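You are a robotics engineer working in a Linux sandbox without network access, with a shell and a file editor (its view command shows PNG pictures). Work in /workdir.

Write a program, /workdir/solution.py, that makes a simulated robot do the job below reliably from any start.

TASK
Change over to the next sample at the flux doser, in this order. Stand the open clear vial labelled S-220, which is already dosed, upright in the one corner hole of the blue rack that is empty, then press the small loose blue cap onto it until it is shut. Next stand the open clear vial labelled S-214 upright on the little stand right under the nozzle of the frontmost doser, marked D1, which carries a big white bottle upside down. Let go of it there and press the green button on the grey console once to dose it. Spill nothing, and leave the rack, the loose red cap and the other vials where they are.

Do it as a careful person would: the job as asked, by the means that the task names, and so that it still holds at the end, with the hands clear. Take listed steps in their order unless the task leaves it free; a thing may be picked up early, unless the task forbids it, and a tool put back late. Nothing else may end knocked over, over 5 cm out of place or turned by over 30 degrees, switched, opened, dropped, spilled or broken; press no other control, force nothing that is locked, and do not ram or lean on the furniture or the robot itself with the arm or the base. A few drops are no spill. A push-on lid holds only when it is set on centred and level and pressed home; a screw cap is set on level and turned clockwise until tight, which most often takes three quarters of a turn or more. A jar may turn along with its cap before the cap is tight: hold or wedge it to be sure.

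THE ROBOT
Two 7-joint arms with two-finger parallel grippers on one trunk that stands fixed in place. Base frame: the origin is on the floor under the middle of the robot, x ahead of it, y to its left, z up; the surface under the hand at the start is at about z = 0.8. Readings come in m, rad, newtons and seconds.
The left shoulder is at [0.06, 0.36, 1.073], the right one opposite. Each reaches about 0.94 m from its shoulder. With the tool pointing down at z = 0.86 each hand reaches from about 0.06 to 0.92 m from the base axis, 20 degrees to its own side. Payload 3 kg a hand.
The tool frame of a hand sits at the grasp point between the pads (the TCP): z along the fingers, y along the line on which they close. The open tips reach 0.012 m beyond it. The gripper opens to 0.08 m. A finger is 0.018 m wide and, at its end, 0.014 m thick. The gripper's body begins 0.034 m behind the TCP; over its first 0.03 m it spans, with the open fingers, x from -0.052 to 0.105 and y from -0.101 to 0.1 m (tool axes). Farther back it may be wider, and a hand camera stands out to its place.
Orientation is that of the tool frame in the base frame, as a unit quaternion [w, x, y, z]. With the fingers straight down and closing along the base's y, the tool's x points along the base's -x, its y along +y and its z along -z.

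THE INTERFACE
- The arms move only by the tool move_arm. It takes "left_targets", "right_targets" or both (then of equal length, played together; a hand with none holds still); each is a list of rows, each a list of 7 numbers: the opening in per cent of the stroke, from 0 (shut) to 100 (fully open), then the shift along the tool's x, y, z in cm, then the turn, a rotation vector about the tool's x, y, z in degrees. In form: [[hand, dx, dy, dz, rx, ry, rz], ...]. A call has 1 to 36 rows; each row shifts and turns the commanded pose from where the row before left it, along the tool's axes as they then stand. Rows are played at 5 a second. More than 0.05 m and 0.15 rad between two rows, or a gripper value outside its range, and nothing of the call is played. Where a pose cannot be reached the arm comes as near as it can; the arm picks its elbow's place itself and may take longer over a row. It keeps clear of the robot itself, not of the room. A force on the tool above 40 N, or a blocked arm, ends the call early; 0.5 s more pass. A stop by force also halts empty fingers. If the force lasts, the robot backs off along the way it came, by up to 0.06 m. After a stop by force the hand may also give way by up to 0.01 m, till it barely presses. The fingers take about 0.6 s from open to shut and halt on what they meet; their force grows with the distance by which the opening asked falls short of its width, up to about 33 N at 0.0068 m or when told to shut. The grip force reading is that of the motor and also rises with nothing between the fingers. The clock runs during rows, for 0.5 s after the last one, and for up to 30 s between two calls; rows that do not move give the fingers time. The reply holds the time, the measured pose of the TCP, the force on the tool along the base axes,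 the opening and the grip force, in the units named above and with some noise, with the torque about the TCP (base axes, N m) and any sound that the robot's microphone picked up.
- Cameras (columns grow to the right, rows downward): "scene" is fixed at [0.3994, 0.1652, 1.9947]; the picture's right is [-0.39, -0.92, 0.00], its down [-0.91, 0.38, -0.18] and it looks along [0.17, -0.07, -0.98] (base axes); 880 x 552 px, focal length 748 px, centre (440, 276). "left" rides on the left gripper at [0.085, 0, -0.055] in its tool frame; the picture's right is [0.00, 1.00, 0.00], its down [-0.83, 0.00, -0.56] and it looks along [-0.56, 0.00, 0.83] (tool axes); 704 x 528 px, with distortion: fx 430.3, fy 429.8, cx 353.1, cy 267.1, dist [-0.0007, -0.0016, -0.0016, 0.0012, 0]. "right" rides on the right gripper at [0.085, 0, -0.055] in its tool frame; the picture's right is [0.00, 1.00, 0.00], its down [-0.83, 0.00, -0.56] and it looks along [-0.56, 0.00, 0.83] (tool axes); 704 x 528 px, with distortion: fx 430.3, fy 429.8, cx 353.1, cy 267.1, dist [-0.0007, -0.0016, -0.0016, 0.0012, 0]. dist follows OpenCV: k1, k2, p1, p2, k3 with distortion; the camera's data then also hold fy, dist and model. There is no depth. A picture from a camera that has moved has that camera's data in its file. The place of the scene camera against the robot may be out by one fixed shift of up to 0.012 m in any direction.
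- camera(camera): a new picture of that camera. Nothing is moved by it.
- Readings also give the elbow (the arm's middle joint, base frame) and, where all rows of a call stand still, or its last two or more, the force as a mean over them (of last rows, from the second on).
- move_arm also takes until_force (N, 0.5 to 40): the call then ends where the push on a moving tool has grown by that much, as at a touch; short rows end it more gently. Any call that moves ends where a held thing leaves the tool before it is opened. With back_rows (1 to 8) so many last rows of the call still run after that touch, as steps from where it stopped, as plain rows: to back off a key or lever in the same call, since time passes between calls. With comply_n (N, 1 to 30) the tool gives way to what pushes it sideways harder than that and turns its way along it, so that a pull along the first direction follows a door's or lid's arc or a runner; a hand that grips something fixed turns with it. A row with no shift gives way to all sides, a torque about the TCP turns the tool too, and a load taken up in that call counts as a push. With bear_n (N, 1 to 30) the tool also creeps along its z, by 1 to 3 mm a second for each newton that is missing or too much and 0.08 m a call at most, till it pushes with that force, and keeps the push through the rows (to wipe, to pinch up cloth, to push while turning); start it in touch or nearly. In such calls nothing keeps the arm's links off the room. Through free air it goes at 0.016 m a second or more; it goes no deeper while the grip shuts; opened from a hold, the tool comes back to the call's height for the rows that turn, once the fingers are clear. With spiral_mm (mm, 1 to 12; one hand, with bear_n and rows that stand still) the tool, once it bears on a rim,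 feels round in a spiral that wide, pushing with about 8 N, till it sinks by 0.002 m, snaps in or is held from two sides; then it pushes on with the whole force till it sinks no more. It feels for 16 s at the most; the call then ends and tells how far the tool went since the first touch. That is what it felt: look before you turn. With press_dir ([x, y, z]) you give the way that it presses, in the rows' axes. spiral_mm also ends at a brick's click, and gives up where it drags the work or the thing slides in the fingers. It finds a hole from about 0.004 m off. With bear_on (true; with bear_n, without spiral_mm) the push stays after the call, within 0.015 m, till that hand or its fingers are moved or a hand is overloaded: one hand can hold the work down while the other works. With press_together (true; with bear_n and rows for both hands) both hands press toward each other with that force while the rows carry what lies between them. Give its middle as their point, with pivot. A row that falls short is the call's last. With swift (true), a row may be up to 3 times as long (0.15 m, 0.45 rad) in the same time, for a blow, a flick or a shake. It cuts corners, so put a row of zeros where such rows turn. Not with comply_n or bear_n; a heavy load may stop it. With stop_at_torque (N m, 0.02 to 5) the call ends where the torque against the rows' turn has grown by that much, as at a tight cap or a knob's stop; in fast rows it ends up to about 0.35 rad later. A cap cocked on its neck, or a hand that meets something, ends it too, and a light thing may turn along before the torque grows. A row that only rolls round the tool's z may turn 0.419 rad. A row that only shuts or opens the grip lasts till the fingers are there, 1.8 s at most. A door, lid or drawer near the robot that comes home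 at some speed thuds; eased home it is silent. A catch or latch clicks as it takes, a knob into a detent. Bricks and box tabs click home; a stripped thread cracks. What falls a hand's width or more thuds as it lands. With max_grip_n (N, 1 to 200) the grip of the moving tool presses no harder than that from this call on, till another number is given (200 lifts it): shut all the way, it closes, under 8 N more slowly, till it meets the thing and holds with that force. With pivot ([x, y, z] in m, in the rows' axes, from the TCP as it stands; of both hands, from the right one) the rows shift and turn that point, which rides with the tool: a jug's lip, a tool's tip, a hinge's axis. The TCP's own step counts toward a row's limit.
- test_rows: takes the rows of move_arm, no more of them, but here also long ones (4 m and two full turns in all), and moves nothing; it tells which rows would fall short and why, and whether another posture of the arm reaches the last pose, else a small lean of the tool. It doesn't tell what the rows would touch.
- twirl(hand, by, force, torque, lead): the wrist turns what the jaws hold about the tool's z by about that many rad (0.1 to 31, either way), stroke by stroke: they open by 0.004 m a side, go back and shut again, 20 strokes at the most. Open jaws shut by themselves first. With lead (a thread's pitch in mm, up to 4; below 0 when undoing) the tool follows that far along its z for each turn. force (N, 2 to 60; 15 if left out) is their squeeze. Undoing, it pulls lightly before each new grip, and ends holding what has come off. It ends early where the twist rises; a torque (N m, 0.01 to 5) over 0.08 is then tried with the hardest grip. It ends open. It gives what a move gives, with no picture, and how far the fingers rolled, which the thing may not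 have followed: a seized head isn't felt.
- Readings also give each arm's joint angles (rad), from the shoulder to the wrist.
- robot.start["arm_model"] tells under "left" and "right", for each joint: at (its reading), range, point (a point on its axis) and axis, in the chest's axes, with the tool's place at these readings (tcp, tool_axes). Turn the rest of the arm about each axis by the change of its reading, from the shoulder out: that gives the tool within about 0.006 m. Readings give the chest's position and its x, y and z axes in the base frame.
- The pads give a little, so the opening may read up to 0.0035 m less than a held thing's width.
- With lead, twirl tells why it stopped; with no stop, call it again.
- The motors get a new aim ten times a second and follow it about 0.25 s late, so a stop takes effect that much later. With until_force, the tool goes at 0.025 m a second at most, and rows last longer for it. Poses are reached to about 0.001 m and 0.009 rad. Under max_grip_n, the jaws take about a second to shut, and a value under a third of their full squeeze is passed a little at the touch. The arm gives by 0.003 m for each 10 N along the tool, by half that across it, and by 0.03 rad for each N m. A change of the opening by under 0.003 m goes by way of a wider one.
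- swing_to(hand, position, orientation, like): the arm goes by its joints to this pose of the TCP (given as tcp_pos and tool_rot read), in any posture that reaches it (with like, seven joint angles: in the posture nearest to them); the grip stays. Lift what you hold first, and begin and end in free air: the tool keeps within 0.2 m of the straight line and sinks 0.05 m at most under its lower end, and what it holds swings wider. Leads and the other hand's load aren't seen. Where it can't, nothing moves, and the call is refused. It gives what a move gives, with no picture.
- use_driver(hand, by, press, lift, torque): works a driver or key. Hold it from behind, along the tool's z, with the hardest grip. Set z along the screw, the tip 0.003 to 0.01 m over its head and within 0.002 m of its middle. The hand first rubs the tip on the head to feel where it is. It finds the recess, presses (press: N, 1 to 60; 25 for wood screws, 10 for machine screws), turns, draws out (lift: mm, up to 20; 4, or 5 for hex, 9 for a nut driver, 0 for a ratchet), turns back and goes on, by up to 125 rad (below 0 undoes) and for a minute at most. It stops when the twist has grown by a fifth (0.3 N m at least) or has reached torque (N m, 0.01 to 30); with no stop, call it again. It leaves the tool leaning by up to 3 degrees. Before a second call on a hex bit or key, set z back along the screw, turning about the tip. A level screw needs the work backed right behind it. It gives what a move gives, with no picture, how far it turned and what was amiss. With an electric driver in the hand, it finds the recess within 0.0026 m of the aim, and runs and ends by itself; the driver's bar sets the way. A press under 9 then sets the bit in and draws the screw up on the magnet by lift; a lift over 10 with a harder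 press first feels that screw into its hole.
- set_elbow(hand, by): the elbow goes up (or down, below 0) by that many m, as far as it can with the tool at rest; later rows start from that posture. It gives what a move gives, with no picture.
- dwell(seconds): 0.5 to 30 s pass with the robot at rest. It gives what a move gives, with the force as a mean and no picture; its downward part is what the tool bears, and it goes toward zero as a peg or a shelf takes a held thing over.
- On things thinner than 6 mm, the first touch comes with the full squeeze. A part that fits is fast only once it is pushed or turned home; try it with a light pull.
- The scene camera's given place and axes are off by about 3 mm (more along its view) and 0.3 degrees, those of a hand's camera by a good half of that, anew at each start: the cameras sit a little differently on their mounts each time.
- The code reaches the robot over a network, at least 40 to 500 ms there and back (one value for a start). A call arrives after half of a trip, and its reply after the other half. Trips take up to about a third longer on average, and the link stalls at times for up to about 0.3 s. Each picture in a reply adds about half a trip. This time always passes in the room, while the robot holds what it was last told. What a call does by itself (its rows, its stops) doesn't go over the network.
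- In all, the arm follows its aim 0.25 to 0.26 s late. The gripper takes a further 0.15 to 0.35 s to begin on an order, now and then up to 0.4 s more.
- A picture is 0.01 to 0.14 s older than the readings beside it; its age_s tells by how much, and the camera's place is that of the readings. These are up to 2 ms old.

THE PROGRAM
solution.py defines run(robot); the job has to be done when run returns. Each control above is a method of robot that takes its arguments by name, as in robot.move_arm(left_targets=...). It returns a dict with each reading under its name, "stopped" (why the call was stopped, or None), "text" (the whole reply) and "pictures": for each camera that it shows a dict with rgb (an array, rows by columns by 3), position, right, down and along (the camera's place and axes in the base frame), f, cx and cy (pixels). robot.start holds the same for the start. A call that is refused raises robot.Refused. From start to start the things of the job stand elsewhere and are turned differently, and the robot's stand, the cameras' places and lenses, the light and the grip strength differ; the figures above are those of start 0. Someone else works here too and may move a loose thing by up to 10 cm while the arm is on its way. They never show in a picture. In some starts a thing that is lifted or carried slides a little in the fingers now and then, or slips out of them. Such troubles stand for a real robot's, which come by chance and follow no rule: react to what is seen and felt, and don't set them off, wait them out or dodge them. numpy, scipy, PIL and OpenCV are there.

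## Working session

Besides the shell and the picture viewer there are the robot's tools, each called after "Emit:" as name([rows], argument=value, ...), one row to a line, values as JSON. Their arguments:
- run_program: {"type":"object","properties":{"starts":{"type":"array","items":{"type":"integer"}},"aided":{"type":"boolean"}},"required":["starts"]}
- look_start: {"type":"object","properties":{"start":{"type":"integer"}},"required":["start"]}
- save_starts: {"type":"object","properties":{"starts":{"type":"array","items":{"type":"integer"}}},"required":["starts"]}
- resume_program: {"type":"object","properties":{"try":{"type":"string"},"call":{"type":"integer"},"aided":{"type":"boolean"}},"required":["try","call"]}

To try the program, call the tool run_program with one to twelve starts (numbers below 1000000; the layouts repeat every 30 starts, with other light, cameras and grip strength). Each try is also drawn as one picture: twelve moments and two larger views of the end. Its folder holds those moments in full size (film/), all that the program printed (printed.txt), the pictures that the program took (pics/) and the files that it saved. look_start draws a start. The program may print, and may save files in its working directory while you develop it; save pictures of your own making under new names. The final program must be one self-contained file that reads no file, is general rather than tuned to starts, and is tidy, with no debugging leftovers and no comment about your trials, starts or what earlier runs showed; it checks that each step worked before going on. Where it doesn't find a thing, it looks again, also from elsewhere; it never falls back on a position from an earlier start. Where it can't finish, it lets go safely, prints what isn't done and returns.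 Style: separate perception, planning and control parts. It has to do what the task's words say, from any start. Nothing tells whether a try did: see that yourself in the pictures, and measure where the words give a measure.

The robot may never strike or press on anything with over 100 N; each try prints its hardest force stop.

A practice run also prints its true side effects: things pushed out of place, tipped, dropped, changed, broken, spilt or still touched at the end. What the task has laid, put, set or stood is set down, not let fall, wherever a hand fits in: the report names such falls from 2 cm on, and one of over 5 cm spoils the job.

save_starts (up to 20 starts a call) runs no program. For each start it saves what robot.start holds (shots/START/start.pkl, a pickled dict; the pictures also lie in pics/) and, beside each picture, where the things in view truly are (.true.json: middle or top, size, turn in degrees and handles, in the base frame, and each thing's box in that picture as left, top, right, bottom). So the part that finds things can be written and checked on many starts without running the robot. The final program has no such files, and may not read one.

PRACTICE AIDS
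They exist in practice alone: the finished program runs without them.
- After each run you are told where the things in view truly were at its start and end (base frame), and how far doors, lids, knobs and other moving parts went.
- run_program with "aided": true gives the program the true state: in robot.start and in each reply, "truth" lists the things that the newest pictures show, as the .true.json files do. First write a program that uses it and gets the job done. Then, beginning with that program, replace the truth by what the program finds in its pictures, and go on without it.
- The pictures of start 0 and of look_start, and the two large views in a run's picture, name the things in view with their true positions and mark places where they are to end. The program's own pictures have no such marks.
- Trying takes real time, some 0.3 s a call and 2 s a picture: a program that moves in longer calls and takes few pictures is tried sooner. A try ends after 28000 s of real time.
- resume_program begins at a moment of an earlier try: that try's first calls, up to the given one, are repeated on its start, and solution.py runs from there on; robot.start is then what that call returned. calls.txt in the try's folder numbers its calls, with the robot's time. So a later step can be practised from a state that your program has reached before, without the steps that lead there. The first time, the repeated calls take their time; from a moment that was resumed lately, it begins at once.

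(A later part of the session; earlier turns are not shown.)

```bash
cd /workdir && cat src/p4.py src/p5.py
```

```text
# ----------------------------------------------------------------------------
# Control
# ----------------------------------------------------------------------------

FULL_STROKE = 0.08
ROW_TIME = 0.2
MAX_ROWS = 36
GRIP_FORCE = 32


class Trouble(Exception):
    """A step did not work; the message tells what was seen or felt."""


class Link:
    """The robot's controls and its latest readings."""

    def __init__(self, robot):
        self.robot = robot
        self.readings = robot.start
        self.sounds = ""

    def call(self, control, **arguments):
        try:
            self.readings = getattr(self.robot, control)(**arguments)
        except self.robot.Refused as refusal:
            raise Trouble(f"a move was refused: {refusal}") from refusal
        self._listen(self.readings)
        return self.readings["stopped"]

    def picture(self, camera):
        reply = self.robot.camera(camera=camera)
        self._listen(reply)
        return reply["pictures"][camera]

    def _listen(self, reply):
        self.sounds += "".join(line for line in reply["text"].splitlines() if "heard" in line)


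class Hand:
    """One arm with its gripper and camera."""

    def __init__(self, link, side):
        self.link = link
        self.side = side
        self.opening = FULL_STROKE
        self.opening_before_grip = FULL_STROKE
        self.mount = np.zeros(6)

    def reading(self, name):
        return self.link.readings[f"{self.side}_{name}"]

    @property
    def pose(self):
        w, x, y, z = self.reading("tool_rot")
        return Pose(np.array(self.reading("tcp_pos")), Rotation.from_quat([x, y, z, w]).as_matrix())

    def look(self):
        return View(self.link.picture(self.side), self.mount)

    def holds(self, width):
        return self.opening == 0 and abs(self.reading("grip_width") - width) < 0.004

    def _row(self, shift=(0.0, 0.0, 0.0), turn=(0.0, 0.0, 0.0)):
        values = [100 * self.opening / FULL_STROKE, *np.multiply(shift, 100), *np.degrees(turn)]
        return [float(value) for value in values]

    def _leg(self, start, goal, speed, eased=True):
        """Rows along the straight line between two poses."""
        shift = goal.position - start.position
        turn = rotation_vector(start.axes.T @ goal.axes)
        steps = max(np.linalg.norm(shift) / (speed * ROW_TIME), np.linalg.norm(turn) / 0.14)
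        weights = np.ones(max(1, int(np.ceil(steps))))
        if eased and steps > 0.5:
            weights = np.r_[0.25, 0.6, weights, 0.6, 0.25]
        rows, axes = [], start.axes
        for share in weights / weights.sum():
            rows.append(self._row(axes.T @ shift * share, turn * share))
            axes = axes @ rotation(turn * share)
        return rows

    def _play(self, rows, **options):
        return self.link.call("move_arm", **{f"{self.side}_targets": rows}, **options)

    def move(self, *poses, speed=0.2):
        """Go through the poses in free air."""
        calls, start = [[]], self.pose
        for goal in poses:
            leg = self._leg(start, goal, speed)
            if len(calls[-1]) + len(leg) >= MAX_ROWS:
                calls.append([])
            calls[-1] += leg
            start = goal
        calls[-1].append(self._row())
        for rows in calls:
            for first in range(0, len(rows), MAX_ROWS):
                stopped = self._play(rows[first:first + MAX_ROWS])
                if stopped:
                    raise Trouble(f"the {self.side} hand was stopped: {stopped}")

    def travel(self, goal, speed=0.2):
        self.move(*route(self.side, self.pose, goal), speed=speed)

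    def trim(self, goal, tolerance=0.0006):
        """Go to the goal, and take out what the arm's own play leaves."""
        for _ in range(7):
            pose = self.pose
            miss = goal.position - pose.position
            if np.linalg.norm(miss) <= tolerance:
                return
            self.move(goal if np.linalg.norm(miss) > 0.002 else pose.shifted(miss / 2), speed=0.08)
        if np.linalg.norm(goal.position - self.pose.position) > 0.002:
            raise Trouble(f"the {self.side} hand does not reach its place")

    def feel(self, goal, force, speed=0.025):
        """Go straight to the goal until the push has grown by the force; tells whether it has."""
        rows = self._leg(self.pose, goal, speed, eased=False)
        for first in range(0, len(rows), MAX_ROWS):
            if self._play(rows[first:first + MAX_ROWS], until_force=force):
                return True
        return False

    def set_opening(self, width):
        if width != self.opening:
            self.opening = width
            self._play([self._row()] * 2)

    def release(self):
        self.set_opening(self.opening or self.opening_before_grip)

    def grip(self, width):
        """Shut the fingers on a thing of this width."""
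        self.opening_before_grip, self.opening = self.opening, 0.0
        self._play([self._row()] * 3, max_grip_n=GRIP_FORCE)
        if not self.holds(width):
            raise Trouble(f"the fingers shut to {self.reading('grip_width'):.3f} m, not on the thing")


# ----------------------------------------------------------------------------
# Job
# ----------------------------------------------------------------------------

ATTEMPTS = 4
LOOSE_SPOTS = ((-0.18, -0.15), (-0.05, -0.25), (-0.22, 0.0), (-0.22, -0.33))        # about the green button
RACK_SPOTS = ((-0.03, -0.27), (0.08, -0.3), (-0.15, -0.3), (-0.03, -0.42))
STAND_SPOT = (0.18, 0.3)


@dataclass
class Kind:
    """A kind of thing that is picked from above."""
    name: str
    shape: Shape
    find: Callable
    width: float
    grip: float         # the TCP's height over the middle of the shape


VIAL = Kind("vial", RIM, find_rims, VIAL_WIDTH, -0.004)
BLUE_CAP = Kind("blue cap", CAP, find_caps, CAP_WIDTH, 0.0095)


class Job:
    """The steps of the job. Each starts from what it sees, so that it can be tried again."""

    def __init__(self, robot):
        self.link = Link(robot)
        self.left = Hand(self.link, "left")
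        self.right = Hand(self.link, "right")
        self.console = None
        self.rack = None
        self.goal_hole = self.sample_hole = None
        self.stand = None
        self.lids = []
        self.picked = None          # the kind of the thing last picked, and the grasp that took it
        self.cap_shut = False
        self.left_is_level = False
        self.offered = False        # the next vial has been brought to the stand
        self.pressed = False

    # Looking

    def look_down(self, point, height):
        self.right.set_opening(FULL_STROKE)
        self.right.travel(top_view(point, height))
        view = self.right.look()
        self.lids += find_lids(view, point, 0.25)
        return view

    def guesses(self, find, spots, z, last=None):
        """Where a thing was last, and then where it shows from high over one spot after another."""
        if last is not None:
            yield last
        for x, y in spots:
            centre = self.console.place(x, y, z)
            yield from find(self.look_down(centre, 0.38), centre, 0.3)[:1]

    def find_loose(self, kind, z):
        """The place of a thing that stands by itself on the bench."""
        def find(view, centre, half):
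            return [place for place in kind.find(view, centre, half) if not self.rack.covers(place)]

        for guess in self.guesses(find, LOOSE_SPOTS, z):
            for place in find(self.look_down(guess, 0.22), guess, 0.12):
                return place
        raise Trouble(f"no loose {kind.name} is to be seen on the bench")

    def survey_rack(self):
        angle = self.rack.frame.angle if self.rack else 0.0

        def find(view, centre, half):
            return [rack.frame.origin for rack in [find_rack(view, centre, half, angle)] if rack]

        for guess in self.guesses(find, RACK_SPOTS, RACK_TOP, self.rack and self.rack.frame.origin):
            rack = find_rack(self.look_down(guess, 0.22), guess, 0.015, angle)
            if rack and (self.rack or assign_holes(rack)):
                if not self.rack:
                    self.goal_hole, self.sample_hole = assign_holes(rack)
                self.rack = rack
                return
        raise Trouble("the rack, with one empty corner and one open sample, is not to be seen")

    def calibrate(self, hand):
        """Find how the hand's camera sits on its mount; gives the views of the console that this took."""
        panel = self.console.place(0.0, -0.024, PANEL_TOP)
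        pictures = []
        for pose in calibration_poses(hand.side, panel):
            hand.move(*([pose] if pictures else route(hand.side, hand.pose, pose)))
            pictures.append(self.link.picture(hand.side))
        hand.mount, agreeing = find_mount(pictures, panel)
        if agreeing < 50:
            raise Trouble(f"the {hand.side} camera's pictures of the console do not agree")
        return [View(picture, hand.mount) for picture in pictures]

    def measure_held(self, hand, kind, view):
        """The held thing's place and axis in the tool's frame."""
        if not hand.holds(kind.width):
            raise Trouble(f"the {kind.name} has left the fingers")
        pose = hand.pose
        guess = pose.position + (SIDE_GRIP if hand is self.left else -kind.grip) * UP
        fit = fit_freely(view, kind.shape, guess, np.array([UP, unit(np.cross(UP, pose.axes[:, 1]))]))
        if fit.support < 0.4:
            raise Trouble(f"the {kind.name} is not to be made out between the fingers")
        return Fit((fit.centre - pose.position) @ pose.axes, fit.axis @ pose.axes, fit.support)

    def look_at_stand(self, distance=0.09, z=1.07):
        self.left.move(before_stand(self.stand, distance, z))
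        return self.left.look()

    def vial_is_on_stand(self):
        rim = at_height(self.stand, CUP_FLOOR + VIAL_HEIGHT)
        return any(find_rims(self.look_at_stand(*place), rim, 0.006) for place in ((0.09, 1.07), (0.07, 1.09)))

    # Handling

    def pose_over(self, kind, centre, margin):
        obstacles = obstacle_points(self.console, self.rack, self.lids, centre)
        return roomy_pose(centre + kind.grip * UP, kind.width + margin, obstacles)

    def pick(self, kind, locate, margin):
        """Take a thing from above, once two looks in a row have found it in the same place."""
        hand, before = self.right, None
        for _ in range(ATTEMPTS):
            place = locate()
            grasp = self.pose_over(kind, place, margin)
            hand.travel(grasp.shifted(0.05 * UP))
            seen = kind.find(hand.look(), place, 0.006)
            if seen or (before is not None and level_distance(before, place) < 0.002):
                break
            before = place
        else:
            raise Trouble(f"the {kind.name} does not stay in one place")
        grasp = grasp.shifted(seen[0] - place if seen else 0.0)
        hand.set_opening(kind.width + margin)
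        hand.trim(grasp.shifted(0.022 * UP))
        if hand.feel(grasp, 4) and hand.pose.position[2] > grasp.position[2] + 0.003:
            raise Trouble(f"the fingers met something over the {kind.name}")
        hand.trim(grasp, 0.001)
        self.picked = kind, grasp
        hand.grip(kind.width)
        hand.move(Pose(at_height(grasp.position, TRAVEL_HEIGHT), grasp.axes), speed=0.1)

    def set_down(self, hand, kind, pose):
        """Lower the held thing until it stands, as it should at this pose."""
        touched = hand.feel(pose.shifted(0.004 * UP), 3) or hand.feel(pose.shifted(-0.012 * UP), 2.5, speed=0.008)
        if not hand.holds(kind.width):
            raise Trouble(f"the {kind.name} has left the fingers")
        if not touched or hand.pose.position[2] > pose.position[2] + 0.008:
            raise Trouble(f"the {kind.name} did not come to stand where it should")

    def press_cap_on(self, rim):
        """Centre the held cap over the rim, touch lightly, and press only if it has gone over the rim."""
        hand = self.right
        over = self.pose_over(BLUE_CAP, rim, 0.012)
        for _ in range(2 * ATTEMPTS):
            hover = over.shifted(0.05 * UP)
            hand.travel(hover) if level_distance(hand.pose.position, rim) > 0.01 else hand.move(hover, speed=0.08)
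            view = hand.look()
            held = self.measure_held(hand, BLUE_CAP, view)
            rims = find_rims(view, rim, 0.006)
            if not rims:
                raise Trouble("the rim of the racked vial is not to be seen under the cap")
            if np.hypot(*held.axis[:2]) > 0.2 or np.hypot(*held.centre[:2]) > 0.007:
                raise Trouble("the cap sits askew in the fingers")
            pose = placing_pose(held, rims[0], over.axes)
            hand.trim(pose.shifted(0.008 * UP), 0.0005)
            self.link.sounds = ""
            hand.feel(pose.shifted(-0.012 * UP), 2.5, speed=0.004)
            if "snap" in self.link.sounds or hand.pose.position[2] < pose.position[2] + 0.0025:
                hand.feel(hand.pose.shifted(-0.012 * UP), 15, speed=0.004)
            if "snap" in self.link.sounds:
                self.cap_shut = True
                return
        raise Trouble("the cap does not snap on")

    def hand_over(self):
        """Pass the vial from the right hand's fingers down to the left hand's level ones."""
        right, left = self.right, self.left
        take = fingers_level(HANDOVER, 0.0)
        offer = fingers_down(HANDOVER + (SIDE_GRIP + VIAL.grip) * UP, HANDOVER_YAW)
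        left.move(take.shifted([-0.1, 0.0, 0.0]))
        left.set_opening(VIAL_WIDTH + 0.02)
        right.travel(offer.shifted([0.0, -0.2, 0.0]), speed=0.15)
        right.move(offer.shifted([0.0, -0.07, 0.0]), speed=0.15)
        held = self.measure_held(right, VIAL, right.look())
        right.trim(placing_pose(held, HANDOVER + SIDE_GRIP * UP, offer.axes), 0.001)
        left.move(take.shifted([-0.04, 0.0, 0.0]), speed=0.1)
        if left.feel(take, 4):
            raise Trouble("the left hand met something on its way to the vial")
        left.trim(take, 0.001)
        left.grip(VIAL_WIDTH)
        right.set_opening(VIAL_WIDTH + 0.016)
        right.move(right.pose.shifted(0.04 * UP), speed=0.08)
        right.move(right.pose.shifted([-0.05, -0.25, 0.0]))

    def stand_under_nozzle(self):
        """Carry the vial in between the nozzle and the stand's rim, and lower it."""
        hand, lift = self.left, 0.024
        rim = at_height(self.stand, CUP_FLOOR + VIAL_HEIGHT)
        near = before_stand(self.stand, 0.075, rim[2] - SIDE_GRIP + lift)
        hand.move(before_stand(self.stand, 0.15, near.position[2]), near, speed=0.12)
        pose = placing_pose(self.measure_held(hand, VIAL, hand.look()), rim, near.axes)
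        over = pose.shifted(lift * UP)
        hand.trim(over.shifted(-0.05 * heading(DOSER_APPROACH)), 0.001)
        self.offered = True
        if hand.feel(over, 3):
            raise Trouble("the vial met something on its way under the nozzle")
        hand.trim(over, 0.001)
        self.set_down(hand, VIAL, pose)
        hand.release()
        hand.move(hand.pose.shifted(-0.05 * heading(DOSER_APPROACH)), speed=0.06)

    def withdraw_left(self):
        hand = self.left
        if level_distance(hand.pose.position, self.stand) < 0.16:
            hand.move(before_stand(self.stand, 0.17, hand.pose.position[2]), speed=0.1)
        elif level_distance(hand.pose.position, HANDOVER) < 0.09:
            hand.move(fingers_level(HANDOVER - [0.1, 0.0, 0.0], 0.0), speed=0.1)
        hand.move(waiting_pose("left"))

    def put_back(self):
        """Set what the right hand holds down where it was taken."""
        kind, grasp = self.picked
        self.right.travel(grasp.shifted(0.06 * UP), speed=0.12)
        self.right.trim(grasp.shifted(0.055 * UP), 0.001)
        self.right.feel(grasp.shifted(0.012 * UP), 3) or self.right.feel(grasp.shifted(-0.012 * UP), 2.5, speed=0.008)

    def recover(self):
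        """Free the right hand and bring both hands clear; the left one keeps a vial that it holds."""
        left, right = self.left, self.right
        if self.left_is_level and not left.holds(VIAL_WIDTH):
            left.release()
            self.withdraw_left()
        if self.picked and right.holds(self.picked[0].width) and not left.holds(VIAL_WIDTH):
            self.put_back()
        right.release()
        right.move(right.pose.shifted(0.05 * UP), speed=0.08)
        right.travel(waiting_pose("right"))
        if left.holds(VIAL_WIDTH):
            left.move(left.pose.shifted(max(0.0, 1.048 - left.pose.position[2]) * UP), speed=0.03)
            self.withdraw_left()

    # Steps

    def find_console(self):
        views = [View(picture) for picture in self.link.robot.start["pictures"].values()]
        x, y, z = self.left.pose.position
        self.left.move(fingers_down([min(x, 0.35), y - 0.03, z], 0.0), fingers_down([0.33, 0.30, 1.2], 0.0))
        self.console = next(filter(None, map(find_console, views)), None)
        for x, y in ((0.6, -0.05), (0.5, -0.05), (0.7, -0.15)):
            self.console = self.console or find_console(self.look_down(np.array([x, y, PANEL_TOP]), 0.38))
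        if self.console is None:
            raise Trouble("the console is not to be seen")
        frames = list(filter(None, map(find_console, self.calibrate(self.right)))) or [self.console]
        self.console = Frame(np.mean([f.origin for f in frames], 0), np.mean([f.angle for f in frames]))

    def rack_dosed_vial(self):
        hand = self.right
        self.survey_rack()
        if self.rack.contents[self.goal_hole] == "open":
            return
        self.pick(VIAL, lambda: self.find_loose(VIAL, BENCH + VIAL_HEIGHT), 0.022)
        rim = self.rack.hole(self.goal_hole)
        over = self.pose_over(VIAL, rim, 0.014)
        hand.travel(over.shifted(0.095 * UP), speed=0.15)
        view = hand.look()
        pose = placing_pose(self.measure_held(hand, VIAL, view), rim, over.axes)
        if not shows_hole(view, at_height(rim, RACK_TOP)) > 0.3:
            raise Trouble("the empty hole is not under the vial")
        hand.trim(pose.shifted(0.05 * UP), 0.001)
        self.set_down(hand, VIAL, pose)
        hand.set_opening(VIAL_WIDTH + 0.014)
        hand.move(over.shifted(0.06 * UP), speed=0.1)
        if not find_rims(hand.look(), rim, 0.006):
            raise Trouble("the vial is not seen to stand in its hole")

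    def cap_dosed_vial(self):
        hand = self.right
        self.survey_rack()
        rim = self.rack.hole(self.goal_hole)
        if not self.cap_shut:
            self.pick(BLUE_CAP, lambda: self.find_loose(BLUE_CAP, BENCH + CAP.height / 2), 0.016)
            self.press_cap_on(rim)
            hand.set_opening(CAP_WIDTH + 0.012)
            hand.move(hand.pose.shifted(0.05 * UP), speed=0.1)
            fit = fit_freely(hand.look(), CAP, rim, np.eye(3)[[2, 0]])

    def find_stand(self):
        hand = self.left
        self.right.travel(waiting_pose("right"))
        if not self.left_is_level:
            hand.move(fingers_down([0.4, 0.12, 1.15], 0.0))
            self.calibrate(hand)
            down, *tipping = tipping_poses()
            hand.move(*route("left", hand.pose, down), *tipping)
            self.left_is_level = True
        self.stand = self.console.place(*STAND_SPOT, CUP_MIDDLE)
        far_views = (self.look_at_stand(*place) for place in ((0.17, 1.10), (0.2, 1.13), (0.14, 1.07)))
        cups = next(filter(None, (find_cups(view, self.stand, 0.08) for view in far_views)), None)
        if not cups:
            raise Trouble("the doser's stand is not to be seen")
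        self.stand = min(cups, key=lambda cup: self.console.local(cup)[0])
        self.stand = next(iter(find_cups(self.look_at_stand(), self.stand, 0.01)), self.stand)
        self.withdraw_left()

    def load_doser(self):
        def locate():
            self.survey_rack()
            if self.rack.contents[self.sample_hole] == "open":
                return find_rims(self.right.look(), self.rack.hole(self.sample_hole), 0.007)[0]
            return self.find_loose(VIAL, BENCH + VIAL_HEIGHT)

        if not self.left.holds(VIAL_WIDTH) and not self.offered:
            self.pick(VIAL, locate, 0.010)
            self.hand_over()
        if self.left.holds(VIAL_WIDTH):
            self.stand_under_nozzle()
        if not self.vial_is_on_stand():
            raise Trouble("the vial is not seen to stand under the nozzle")
        self.withdraw_left()

    def dose(self):
        hand = self.right
        if not self.pressed:
            pose = pressing_pose(at_height(self.console.origin, BUTTON_TOP))
            hand.travel(pose.shifted(0.03 * UP))
            hand.set_opening(0.0)
            hand.trim(pose.shifted(0.006 * UP), 0.001)
            self.link.sounds = ""
            hand.feel(pose.shifted(-0.012 * UP), 10, speed=0.008)
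            self.pressed = "click" in self.link.sounds
            hand.move(pose.shifted(0.03 * UP), speed=0.1)
        hand.travel(waiting_pose("right"))
        if not self.pressed:
            raise Trouble("the green button did not click")
        self.link.call("dwell", seconds=4)


def attempt(job, step):
    """Try a step a few times; gives the last trouble, or None once it has worked."""
    for _ in range(ATTEMPTS):
        try:
            step()
            return None
        except Trouble as trouble:
            last = trouble
        for _ in range(2):
            with suppress(Trouble):
                job.recover()
                break
    return last


def run(robot):
    job = Job(robot)
    steps = [("find the console", job.find_console),
             ("stand S-220 in the rack", job.rack_dosed_vial),
             ("cap S-220", job.cap_dosed_vial),
             ("find the stand of doser D1", job.find_stand),
             ("stand S-214 under the nozzle", job.load_doser),
             ("press the green button", job.dose)]
    for index, (_, step) in enumerate(steps):
        trouble = attempt(job, step)
        if trouble:
            print(f"Stopped because {trouble}. Not done: {'; '.join(name for name, _ in steps[index:])}.")
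            return
    print("Done.")
```

```bash
cd /workdir && cat src/p2.py src/p2b.py
```

```text
# ----------------------------------------------------------------------------
# Perception
# ----------------------------------------------------------------------------

class View:
    """One picture, with its camera's pose corrected by the mount error."""

    def __init__(self, picture, mount=None):
        mount = np.zeros(6) if mount is None else mount
        axes = np.column_stack([picture[name] for name in ("right", "down", "along")])
        self.picture = picture
        self.eye = np.asarray(picture["position"]) + axes @ mount[:3]
        self.axes = axes @ rotation(mount[3:])
        self._channels = {}

    def project(self, points):
        """Pixels of these points; those behind the camera land far outside."""
        local = (np.asarray(points) - self.eye) @ self.axes
        depth = np.maximum(local[..., 2], 1e-3)
        x, y = (np.clip(local[..., i] / depth, -2.0, 2.0) for i in (0, 1))
        lens = self.picture
        k1, k2, p1, p2, k3 = lens.get("dist", np.zeros(5))
        r2 = x * x + y * y
        radial = 1 + r2 * (k1 + r2 * (k2 + r2 * k3))
        u = x * radial + 2 * p1 * x * y + p2 * (r2 + 2 * x * x)
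        v = y * radial + 2 * p2 * x * y + p1 * (r2 + 2 * y * y)
        return np.stack([lens["cx"] + lens["f"] * u, lens["cy"] + lens.get("fy", lens["f"]) * v], -1)

    def shows(self, points, margin=2):
        pixels = self.project(points)
        size = np.array(self.picture["rgb"].shape[1::-1])
        return np.all((pixels >= margin) & (pixels <= size - 1 - margin), -1)

    def channel(self, name):
        """How much of a colour each pixel has, in grey levels."""
        if name not in self._channels:
            r, g, b = np.moveaxis(self.picture["rgb"].astype(np.float32), -1, 0)
            self._channels[name] = {
                "light": lambda: (r + g + b) / 3,
                "white": lambda: np.minimum(np.minimum(r, g), b),
                "blue": lambda: b - (r + g) / 2,
                "green": lambda: g - np.maximum(r, b),
                "red": lambda: r - np.maximum(g, b),
            }[name]()
        return self._channels[name]

    def sample(self, name, points):
        """The channel's values at a grid (rows, columns, 3) of points."""
        pixels = self.project(points).astype(np.float32)
        return cv2.remap(self.channel(name), pixels[..., 0], pixels[..., 1], cv2.INTER_LINEAR)


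def level_grid(centre, half, step):
    """Points of a level square about the centre; rows run along x."""
    span = np.arange(-half, half + step / 2, step)
    x, y = np.meshgrid(span, span, indexing="ij")
    return np.asarray(centre) + np.stack([x, y, np.zeros_like(x)], -1)


def circle(centre, radius, count=24):
    angles = np.linspace(0, 2 * np.pi, count, endpoint=False)
    return np.asarray(centre) + radius * np.stack([np.cos(angles), np.sin(angles), 0 * angles], -1)


def colour_mask(view, colour, grid):
    amount = view.sample(colour, grid)
    return ((amount > 22) & (amount > 0.38 * view.sample("light", grid))).astype(np.uint8)


def colour_spots(view, colour, radius, centre, half, step=0.002):
    """Middles of the round patches of this colour and size in a level square."""
    grid = level_grid(centre, half + 2 * radius, step)
    mask = cv2.morphologyEx(colour_mask(view, colour, grid), cv2.MORPH_OPEN, np.ones((3, 3), np.uint8))
    count, labels = cv2.connectedComponents(mask)
    spots = []
    for label in range(1, count):
        points = grid[labels == label]
        if not 0.5 < len(points) * step ** 2 / (np.pi * radius ** 2) < 2.2:
            continue
        narrow, wide = 2 * np.sqrt(np.linalg.eigvalsh(np.cov(points[:, :2].T))) / radius
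        if 0.65 < narrow < 1.35 and wide < 1.8 and np.all(np.abs(points.mean(0) - centre) <= half):
            spots.append(points.mean(0))
    return spots


def find_console(view):
    """The console's frame: at the green button, with the blue one along its -y."""
    middle = np.array([0.65, 0.0, 0.858])
    blues = colour_spots(view, "blue", 0.0108, middle, 0.5)
    for green in colour_spots(view, "green", 0.0108, middle, 0.5):
        around = circle(green, 0.022)[None]
        on_panel = np.median(view.sample("white", around)) > 90
        for blue in blues:
            if on_panel and abs(level_distance(green, blue) - 0.048) < 0.006:
                return Frame(green, bearing(green - blue) - np.pi / 2)
    return None


@dataclass
class Fit:
    centre: np.ndarray
    axis: np.ndarray
    support: float      # the share of the outline that edges in the picture confirm


def outline(view, shape, centre, axis, count=72):
    """Points of the shape's silhouette, and the ways in which its colour ends there."""
    first = unit(np.cross([0.0, 1.0, 0.0], axis))
    angles = np.linspace(0, 2 * np.pi, count, endpoint=False)[:, None]
    radial = np.cos(angles) * first + np.sin(angles) * np.cross(axis, first)
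    points, ways = [], []
    for radius, sense in ((shape.radius, 1), (shape.bore, -1)):
        if radius:
            middle = centre + radius * radial
            facing = np.sum(sense * radial * unit(view.eye - middle), 1, keepdims=True)
            points.append(middle - np.tanh(facing / 0.03) * shape.height / 2 * axis)
            ways.append(sense * radial)
    return np.vstack(points), np.vstack(ways)


def edge_offsets(view, colour, points, ways, reach):
    """How far along each way the colour falls most steeply, and whether it does so clearly."""
    steps = np.linspace(-reach, reach, 41)
    lines = points[:, None] + steps[None, :, None] * ways[:, None]
    profiles = cv2.GaussianBlur(view.sample(colour, lines), (9, 1), 1.5, borderType=cv2.BORDER_REPLICATE)
    fall = -np.gradient(profiles, axis=1)
    index = np.arange(len(points))
    peak = 1 + np.argmax(fall[:, 1:-1], 1)
    before, top, after = (fall[index, peak + k] for k in (-1, 0, 1))
    between = 0.5 * (before - after) / np.minimum(before - 2 * top + after, -1e-6)
    drop = profiles[index, np.maximum(peak - 6, 0)] - profiles[index, np.minimum(peak + 6, len(steps) - 1)]
    clear = (top >= before) & (top >= after) & (drop > 10) & view.shows(lines).all(1)
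    return steps[peak] + np.clip(between, -1, 1) * (steps[1] - steps[0]), clear


def fit_shape(view, shape, centre, freedom=2, reach=0.004):
    """Fit the shape to the picture's edges, from a guess that is off by less than reach.

    It may shift sideways (freedom 2), also up and down (3) and also tilt (5).
    """
    def posed(values):
        full = np.r_[values, np.zeros(5 - len(values))]
        return centre + full[:3], unit(UP + np.r_[full[3:], 0.0] / shape.radius)

    centre = np.asarray(centre, float)
    pixel = np.linalg.norm(centre - view.eye) / view.picture["f"]
    values, support = np.zeros(freedom), 0.0
    for search in (reach, max(0.002, 3 * pixel), max(0.0012, 3 * pixel)):
        points, ways = outline(view, shape, *posed(values))
        offsets, clear = edge_offsets(view, shape.colour, points, ways, search)
        if clear.sum() < 12:
            return Fit(*posed(values), 0.0)
        edges = view.project(points + offsets[:, None] * ways)[clear]
        tangent = view.project(points + 1e-4 * np.cross(posed(values)[1], ways)) - view.project(points)
        normal = unit(tangent[clear] @ np.array([[0.0, 1.0], [-1.0, 0.0]]))

        def misses(trial):
            return np.sum((view.project(outline(view, shape, *posed(trial))[0][clear]) - edges) * normal, 1)

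        result = least_squares(misses, values, loss="cauchy", f_scale=max(0.5, 0.1 * search / pixel),
                               x_scale=1e-3, xtol=1e-4, ftol=1e-4)
        values = result.x
        support = np.sum(np.abs(result.fun) < max(0.8, 0.0004 / pixel)) / len(points)
    return Fit(*posed(values), support)


def peak_offset(scores):
    """Where a table of scores peaks, from its middle, to a fraction of a cell; and how high."""
    peak = np.array(np.unravel_index(np.argmax(scores), scores.shape))
    if np.any(peak == 0) or np.any(peak == np.array(scores.shape) - 1):
        return np.zeros(2), 0.0
    row, column = peak
    lines = (scores[row - 1:row + 2, column], scores[row, column - 1:column + 2])
    between = [0.5 * (a - c) / min(a - 2 * b + c, -1e-9) for a, b, c in lines]
    return peak + between - (np.array(scores.shape) - 1) / 2, float(scores[row, column])


def matching_marks(first, second, centre, reach):
    """Where two views place the same printed marks of a level panel: (marks, 2, 3)."""
    step, patch = 0.0003, 14
    grid = level_grid(centre, 0.08, step)
    maps = [cv2.GaussianBlur(view.sample("light", grid), (0, 0), 1.0) for view in (first, second)]
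    wide = patch + int(reach / step)
    shared = (first.shows(grid) & second.shows(grid)).astype(np.uint8)
    shared = cv2.erode(shared, np.ones((2 * wide + 1,) * 2, np.uint8), borderValue=0)
    corners = cv2.goodFeaturesToTrack(maps[0], 60, 0.01, patch, mask=shared, blockSize=9)
    pairs = []
    for column, row in [] if corners is None else corners[:, 0].astype(int):
        mark, field = (image[row - half:row + half + 1, column - half:column + half + 1]
                       for image, half in zip(maps, (patch, wide)))
        offset, score = peak_offset(cv2.matchTemplate(field, mark, cv2.TM_CCOEFF_NORMED))
        if score > 0.9:
            pairs.append([grid[row, column], grid[row, column] + np.r_[offset * step, 0.0]])
    return np.reshape(pairs, (-1, 2, 3))


def find_mount(pictures, centre):
    """The camera's mount error that makes its pictures of a level panel agree.

    Also tells on how many marks they then agree.
    """
    mount, agreeing = np.zeros(6), 0
    for reach, slack in ((0.012, 0.001), (0.002, 0.0002)):
        views = [View(picture, mount) for picture in pictures]
        links = [(i, j, matching_marks(views[i], views[j], centre, reach))
                 for i, j in combinations(range(len(views)), 2)]

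        def replaced(index, points, trial):
            view = View(pictures[index], trial)
            rays = (points - views[index].eye) @ views[index].axes @ view.axes.T
            return view.eye[:2] + rays[:, :2] * (centre[2] - view.eye[2]) / rays[:, 2:]

        def gaps(trial):
            return np.vstack([replaced(i, marks[:, 0], trial) - replaced(j, marks[:, 1], trial)
                              for i, j, marks in links])

        def misses(trial):
            return np.r_[gaps(trial).ravel() / slack, trial / 0.008]

        mount = least_squares(misses, mount, loss="cauchy", x_scale=1e-3).x
        agreeing = int(np.sum(np.linalg.norm(gaps(mount), axis=1) < 0.0004))
    return mount, agreeing


def ring_spots(view, radius, gap, centre, half, step=0.001):
    """Middles of the thin bright rings of this radius in a level square."""
    grid = level_grid(centre, half + radius + gap, step)
    image = view.sample("white", grid)

    def shifted(offset):
        move = np.array([[1.0, 0.0, -offset[1] / step], [0.0, 1.0, -offset[0] / step]])
        return cv2.warpAffine(image, move, image.shape[::-1])

    ways = circle(np.zeros(3), 1.0)
    votes = np.zeros_like(image)
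    for way in ways:
        inside, on, outside = (shifted(way * (radius + k * gap)) for k in (-1, 0, 1))
        votes += np.clip((on - np.maximum(inside, outside)) / 12, 0, 1) / len(ways)
    votes = cv2.GaussianBlur(votes, (0, 0), 0.7)
    peaks = (votes > 0.58) & (votes == cv2.dilate(votes, np.ones((15, 15), np.uint8)))
    return list(grid[peaks & np.all(np.abs(grid - centre) <= half, -1)])


def confirmed(view, shape, spots, centre):
    """The fitted middles of the spots that do have this shape, nearest to the centre first."""
    fits = [fit_shape(view, shape, spot) for spot in spots]
    return sorted((fit.centre for fit in fits if fit.support > 0.5), key=lambda at: level_distance(at, centre))


def find_rims(view, centre, half):
    """The rims of the open vials that are as high as the centre."""
    return confirmed(view, RIM, ring_spots(view, 0.0155, 0.003, centre, half), centre)


def find_caps(view, centre, half):
    return confirmed(view, CAP, colour_spots(view, "blue", CAP.radius, centre, half), centre)


def find_cups(view, centre, half):
    spots = ring_spots(view, 0.0205, 0.005, at_height(centre, CUP_TOP), half)
    return confirmed(view, CUP, [at_height(spot, CUP_MIDDLE) for spot in spots], centre)


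def find_lids(view, centre, half):
    """Outlines of the tops of the red cap and of the jars."""
    kinds = (("red", 0.0185, BENCH + 0.008), ("red", 0.028, BENCH + 0.066), ("blue", 0.028, BENCH + 0.066))
    return [circle(spot, radius + 0.002, 72) for colour, radius, top in kinds
            for spot in colour_spots(view, colour, radius, at_height(centre, top), half)]


def fit_freely(view, shape, guess, ways):
    """The shape's place and tilt, where it may have slid from the guess along two ways."""
    steps = sorted(product(np.arange(-4, 5), np.arange(-1, 2)), key=np.linalg.norm)
    best = Fit(guess, UP, 0.0)
    for step in steps:
        rough = fit_shape(view, shape, guess + 0.004 * np.dot(step, ways), freedom=3)
        fit = fit_shape(view, shape, rough.centre, freedom=5) if rough.support > 0.25 else rough
        if fit.support > best.support and np.linalg.norm(fit.centre - guess) < 0.025:
            best = fit
        if best.support > 0.75:
            break
    return best


def rack_pattern(angle, step):
    """Weights that favour blue on the rack's deck, and none in its holes or around it."""
    points = Frame(np.zeros(3), angle).local(level_grid(np.zeros(3), 0.105, step))
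    beyond = np.max(np.abs(points[..., :2]) - RACK_HALF, -1)
    to_hole = np.min(np.linalg.norm(points[..., None, :2] - RACK_HOLES, axis=-1), -1)
    deck = (beyond < 0) & (to_hole > 0.019)
    bare = ((beyond >= 0) & (beyond < 0.006)) | (to_hole < 0.012)
    return ((1.0 * deck - bare) / deck.sum()).astype(np.float32)


def match_rack(view, centre, half, angles, step):
    """The frame in which the rack's pattern fits best, if it fits well."""
    centre = at_height(centre, RACK_TOP)
    blue = colour_mask(view, "blue", level_grid(centre, half + 0.105, step)).astype(np.float32)
    frame, best = None, 0.45
    for angle in angles:
        offset, score = peak_offset(cv2.matchTemplate(blue, rack_pattern(angle, step), cv2.TM_CCORR))
        if score > best:
            frame, best = Frame(centre + np.r_[offset * step, 0.0], angle), score
    return frame


@dataclass
class Rack:
    frame: Frame
    contents: list      # for each hole "empty", "open" or "capped"

    def hole(self, index, z=RACKED_RIM):
        return self.frame.place(*RACK_HOLES[index], z)

    def covers(self, point):
        return bool(np.all(np.abs(self.frame.local(point)[:2]) < RACK_HALF))


def find_rack(view, centre, half, angle):
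    """The rack with what its holes hold; its frame is turned by under a right angle from the given one."""
    rough = match_rack(view, centre, half, angle + np.radians(np.arange(-88, 92, 4)), 0.003)
    frame = rough and match_rack(view, rough.origin, 0.009, rough.angle + np.radians(np.arange(-4, 4.1, 0.5)), 0.001)
    if frame is None:
        return None
    rack = Rack(frame, [])
    deck = np.median(view.sample("light", np.array([[frame.place(x, 0.0, RACK_TOP) for x in (-0.042, 0.0, 0.042)]])))
    for index in range(len(RACK_HOLES)):
        inside = np.percentile(view.sample("light", level_grid(rack.hole(index, RACK_TOP), 0.007, 0.001)), 75)
        if find_rims(view, rack.hole(index), 0.007):
            rack.contents.append("open")
        else:
            rack.contents.append("empty" if inside < 0.55 * deck else "capped")
    return rack


def shows_hole(view, centre):
    """Whether a dark hole in the blue deck lies at this place."""
    deck = colour_mask(view, "blue", circle(centre, 0.0205)[None])
    dark = view.sample("light", circle(centre, 0.011)[None]) < 45
    return min(deck.mean(), dark.mean())
```

```bash
cd /workdir && cat src/p3.py dev/debug.py dev/summ.sh dev/captab.py; ls runs dev
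```

```text
# ----------------------------------------------------------------------------
# Planning
# ----------------------------------------------------------------------------

SHOULDERS = {"left": np.array([0.06, 0.36, 1.073]), "right": np.array([0.06, -0.36, 1.073])}
EASY_REACH = 0.775                                  # level distance from the shoulder, fingers down
CAMERA_PLACE = np.array([0.085, 0.0, -0.055])       # in the tool's frame
CAMERA_TILT = np.radians(34.1)                      # from the tool's z towards its -x
FINGER_TIP = 0.012                                  # beyond the TCP
TRAVEL_HEIGHT = 0.96                                # a vial held from above clears all on the bench
HANDOVER = np.array([0.58, 0.03, 1.045])            # in free air, in easy reach of both hands
HANDOVER_YAW = 0.58                                 # of the right hand: its palm and camera pass the left ones
SIDE_GRIP = 0.031                                   # how far under the rim the level hand holds a vial
DOSER_APPROACH = np.radians(45)                     # between the mixer's column and the next doser


def fingers_down(position, yaw, lean=0.0):
    """The camera stands behind the fingers and looks along heading(yaw); the wrist leans that way."""
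    axes = rotation(yaw * UP) @ np.diag([-1.0, 1.0, -1.0]) @ rotation([0.0, lean, 0.0])
    return Pose(np.asarray(position, float), axes)


def fingers_level(position, yaw, dip=0.0):
    """The fingers point along heading(yaw), dipped, with the camera on top."""
    forward = np.cos(dip) * heading(yaw) - np.sin(dip) * UP
    across = heading(yaw - np.pi / 2)
    return Pose(np.asarray(position, float), np.column_stack([np.cross(across, forward), across, forward]))


def natural_yaw(side, point):
    """The yaw at which the wrist is unwound over this point."""
    return bearing(point - SHOULDERS[side])


def within_reach(side, point, reach=EASY_REACH):
    """The point, drawn towards the shoulder if it lies too far out."""
    excess = max(0.0, level_distance(point, SHOULDERS[side]) - reach)
    return point - excess * heading(natural_yaw(side, point))


def top_view(point, height):
    """The right hand's camera looks straight down on the point, from this high over the vials."""
    far = level_distance(point, SHOULDERS["right"]) > 0.54
    eye = at_height(within_reach("right", point, 0.80 - 0.27 * height), RACKED_RIM + height)
    axes = fingers_down(eye, natural_yaw("right", eye) + far * np.pi / 2, CAMERA_TILT).axes
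    return Pose(eye - axes @ CAMERA_PLACE, axes)


def calibration_poses(side, point):
    """Views of one point with the hand turned and placed differently."""
    poses = []
    for turn, ahead, height in ((-1.3, 0.03, 0.09), (0.0, 0.07, 0.085), (0.6, -0.02, 0.13), (1.8, 0.03, 0.09)):
        yaw = natural_yaw(side, point) + turn
        poses.append(fingers_down(within_reach(side, point - ahead * heading(yaw) + height * UP), yaw))
    return poses


def route(side, start, goal):
    """From one pose with the fingers down to another, over everything and without winding up the wrist."""
    def raised(pose):
        return pose.shifted(max(0.0, TRAVEL_HEIGHT - pose.position[2]) * UP)

    def unwound_yaw(pose):
        middle = natural_yaw(side, pose.position) + np.pi / 4
        return middle + wrap(bearing(pose.axes[:, 1]) - np.pi / 2 - middle)

    poses = [raised(start), raised(goal), goal]
    yaws = unwound_yaw(start), unwound_yaw(goal)
    if abs(yaws[1] - yaws[0]) > 2.5:
        poses.insert(1, fingers_down((poses[0].position + poses[1].position) / 2, np.mean(yaws)))
    return poses


def box_top(frame, x_span, y_span, z):
    xs, ys = (np.linspace(*span, int((span[1] - span[0]) / 0.005) + 1) for span in (x_span, y_span))
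    return frame.place(0.0, 0.0, z) + np.array([(x, y, 0.0) for x in xs for y in ys]) @ rotation(-frame.angle * UP)


def obstacle_points(console, rack, lids, target):
    """Points on the tops of all that stands around the target."""
    tops = [box_top(console, *CONSOLE_BOX, PANEL_TOP + 0.002),
            box_top(console, (-0.015, 0.1), (-0.115, 0.27), PANEL_TOP + 0.025),
            box_top(rack.frame, *np.outer(RACK_HALF, [-1, 1]), RACK_TOP), *lids]
    for index, content in enumerate(rack.contents):
        if content != "empty" and level_distance(rack.hole(index), target) > 0.015:
            shape = RIM if content == "open" else CAP
            tops.append(circle(rack.hole(index, RACKED_RIM + shape.height / 2), shape.radius, 72))
    return np.vstack(tops)


def clearance(pose, opening, obstacles):
    """The least level gap between the obstacles and a hand that comes straight down to this pose."""
    x, y, z = ((obstacles - pose.position) @ pose.axes).T
    pad = opening / 2
    parts = (((-0.009, 0.009), (pad, pad + 0.0155), FINGER_TIP),
             ((-0.011, 0.011), (pad, pad + 0.028), -0.014),
             ((-0.019, 0.019), (0.0, 0.103), -0.034),
             ((-0.052, 0.115), (0.0, 0.028), -0.044))
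    gaps = [1.0]
    for (back, front), (inner, outer), bottom in parts:
        along = np.maximum(back - x, x - front)
        across = np.maximum(inner - np.abs(y), np.abs(y) - outer)
        gap = np.hypot(np.maximum(along, 0), np.maximum(across, 0)) + np.minimum(np.maximum(along, across), 0)
        gaps.append(np.min(gap[z < bottom + 0.002], initial=1.0))
    return min(gaps)


def roomy_pose(position, opening, obstacles):
    """The right hand's pose at this place, fingers down, turned to where it has room."""
    def merit(turn):
        room = clearance(fingers_down(position, natural + turn), opening, obstacles)
        return min(room, 0.012) - 0.0006 * abs(turn)

    natural = natural_yaw("right", position)
    obstacles = obstacles[np.linalg.norm(obstacles - position, axis=1) < 0.16]
    return fingers_down(position, natural + max(np.radians(np.arange(-100, 161, 2.0)), key=merit))


def placing_pose(held, centre, axes):
    """The pose, turned nearly as these axes, that has the held thing upright at the centre."""
    axes = rotation(np.cross(axes @ held.axis, UP)) @ axes
    return Pose(centre - axes @ held.centre, axes)


def pressing_pose(point):
    """The right hand's shut fingertips on the point; the hand leans back where that is far out."""
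    lean = np.clip((level_distance(point, SHOULDERS["right"]) - EASY_REACH) / 0.21, 0.0, 0.35)
    yaw = natural_yaw("right", point)
    axes = fingers_down(point, yaw, -lean).axes
    tip = np.array([0.006 * min(1.0, lean / 0.1), 0.0, FINGER_TIP])
    return Pose(point - axes @ tip, axes)


def tipping_poses():
    """The left hand's way from fingers down to level, with its camera on top."""
    place = np.array([0.48, 0.08, 1.12])
    down = fingers_down(place, 0.0)
    return [down, Pose(place, rotation([1.0, 0.0, 0.0]) @ down.axes), fingers_level(place, 1.0, 0.3)]


def before_stand(stand, distance, z):
    return fingers_level(at_height(stand, z) - distance * heading(DOSER_APPROACH), DOSER_APPROACH)


def waiting_pose(side):
    """Out of the other hand's way; for the left hand once it is level."""
    return fingers_level([0.46, 0.15, 1.10], 0.0) if side == "left" else fingers_down([0.42, -0.35, 1.1], 0.0)


def assign_holes(rack):
    """The empty corner hole, and the hole of the next sample; None unless both are plain.

    The samples share a row, with the finished ones capped; the other row holds blanks.
    """
    corners = [i for i, (x, _) in enumerate(RACK_HOLES) if abs(x) > 0.05 and rack.contents[i] == "empty"]
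    rows = {RACK_HOLES[i][1] for i, content in enumerate(rack.contents) if content == "capped"}
    samples = [i for i, (_, y) in enumerate(RACK_HOLES) if y in rows and rack.contents[i] == "open"]
    return (corners[0], samples[0]) if len(corners) == len(samples) == 1 else None


# ---- debug wrapper (development only)
import pickle,re
np.set_printoptions(precision=2,suppress=True,linewidth=200)
LOG=open('log.txt','w'); VIEWS=[]; SEEN=set()
def log(*a): print(*a,file=LOG,flush=True)
def mm(v): return np.round(1000*np.asarray(v,float),1)
_call=Link.call
def call(self,control,**k):
    s=_call(self,control,**k); R=self.readings; side='left' if 'left_targets' in k else 'right'
    snd=[l for l in R['text'].split('\n') if 'sound' in l.lower() or 'heard' in l.lower() or 'short' in l.lower()]
    import inspect
    st='>'.join(f.function for f in inspect.stack()[1:7][::-1] if f.function not in('_play','run','<module>','_run','w'))
    log('%.1f'%R['time_s'],st,side[0],len(k.get(side+'_targets',[])),mm(R[side+'_tcp_pos']),'w',mm(R[side+'_grip_width']),'F',np.array(R[side+'_contact_force']),k.get('until_force',''),(s or '').replace('the force on the tool changed by as much as was asked; the commanded pose now lies on the row\'s line, as far along as the tool got','TOUCH'),*snd)
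    return s
Link.call=call
_pic=Link.picture
def picture(self,camera):
    r=self.robot.camera(camera=camera); p=r['pictures'][camera]; R=self.readings; self._listen(r)
    VIEWS.append(dict(side=camera,pic=p,tcp=R.get(camera+'_tcp_pos'),rot=R.get(camera+'_tool_rot'),truth=r.get('truth'))); log('  pic',len(VIEWS)-1,camera)
    for t in r.get('truth') or []:
        k=(t['name'],tuple(t.get('centre',())),t.get('tilt'))
        if ('vial' in t['name']) and k not in SEEN: SEEN.add(k); log('     T',*k)
    return p
Link.picture=picture
def fmt(r):
    if isinstance(r,Fit): return 'Fit %s axis %s sup %.2f'%(mm(r.centre),np.round(np.degrees(r.axis),1),r.support)
    if isinstance(r,Rack): return 'Rack %s %.1f %s'%(mm(r.frame.origin),np.degrees(r.frame.angle),''.join(c[0] for c in r.contents))
    if isinstance(r,Frame): return 'Frame %s %.1f'%(mm(r.origin),np.degrees(r.angle))
    if isinstance(r,Pose): return 'Pose %s yaw %.0f'%(mm(r.position),np.degrees(bearing(r.axes[:,1]))-90)
    if isinstance(r,(list,tuple)): return ' '.join(map(fmt,r))
    if isinstance(r,np.ndarray): return str(mm(r))
    return str(r)
def traced(f):
    def w(*a,**k):
        r=f(*a,**k)
        if not(f.__name__=='find_rims' and a[2]==0.007): log('  ',f.__name__,fmt(r))
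        if f.__name__=='roomy_pose': log('     room',mm(clearance(r,a[1],a[2])))
        return r
    return w
for n in('find_rims','find_caps','find_cups','find_rack','find_console','find_mount','fit_freely','roomy_pose','placing_pose','shows_hole'): globals()[n]=traced(globals()[n])
VIAL.find=find_rims; BLUE_CAP.find=find_caps
Job.measure_held=traced(Job.measure_held)
_ti=Trouble.__init__
def ti(self,*a): log('TROUBLE',*a); print('trouble:',*a); _ti(self,*a)
Trouble.__init__=ti
_run=run
def run(robot):
    try: _run(robot)
    finally: pickle.dump(VIEWS,open('views.pkl','wb')); LOG.close()
#!/bin/bash
# compact per-run digest
for d in "$@"; do echo "== $d $(tail -1 $d/printed.txt | cut -c1-150)"; grep -h "TROUBLE" $d/log.txt | cut -c1-140
 echo " mounts $(grep find_mount $d/log.txt | awk '{print $NF}' | xargs) room $(grep 'room ' $d/log.txt | awk '{print $2}' | xargs) hole $(grep shows_hole $d/log.txt | awk '{printf "%.2f ",$2}') heard $(grep -o 'heard: [a-z, ]*' $d/log.txt | cut -c8- | xargs) capTouches $(grep -c 'press_cap_on>feel' $d/log.txt)"
 grep measure_held $d/log.txt | sed 's/measure_held Fit//; s/  */ /g; s/ *-\?57\.[0-9]//; s/axis //; s/sup //' | tr '\n' ';'; echo
done
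import sys,re,numpy as np
for d in sys.argv[1:]:
    P=None;prev=None
    for l in open(d+'/log.txt'):
        v=lambda:np.array(re.search(r'\[([^\]]*)\]',l).group(1).split(),float)
        if 'placing_pose' in l: P=v(); yaw=l.split()[-1]
        if 'measure_held' in l: H=v()
        if 'press_cap_on>' in l and 'feel' in l: print(d[-8:],'yaw',yaw,'from',np.round(prev-P,1)[:2],'to',np.round(v()-P,1),l.split(']')[2].split()[0],'SNAP' if 'snap' in l else '')
        if 'press_cap_on>' in l: prev=v()
dev:
base.py
captab.py
collect.py
debug.py
geo.py
kin.py
m1.py
m2.py
m3.py
m4.py
m5.py
m6.py
mont.py
mounts.pkl
summ.sh
t1.py
t2.py
t3.py
t4.py
t5.py
x1.py

runs:
002_start1
004_start0
005_start0
006_start0
007_start0
008_start12
009_start1
009_start20
009_start25
009_start7
010_start0
011_start0
012_start0
013_start0
014_start1
014_start10
014_start12
014_start2
014_start25
014_start7
```

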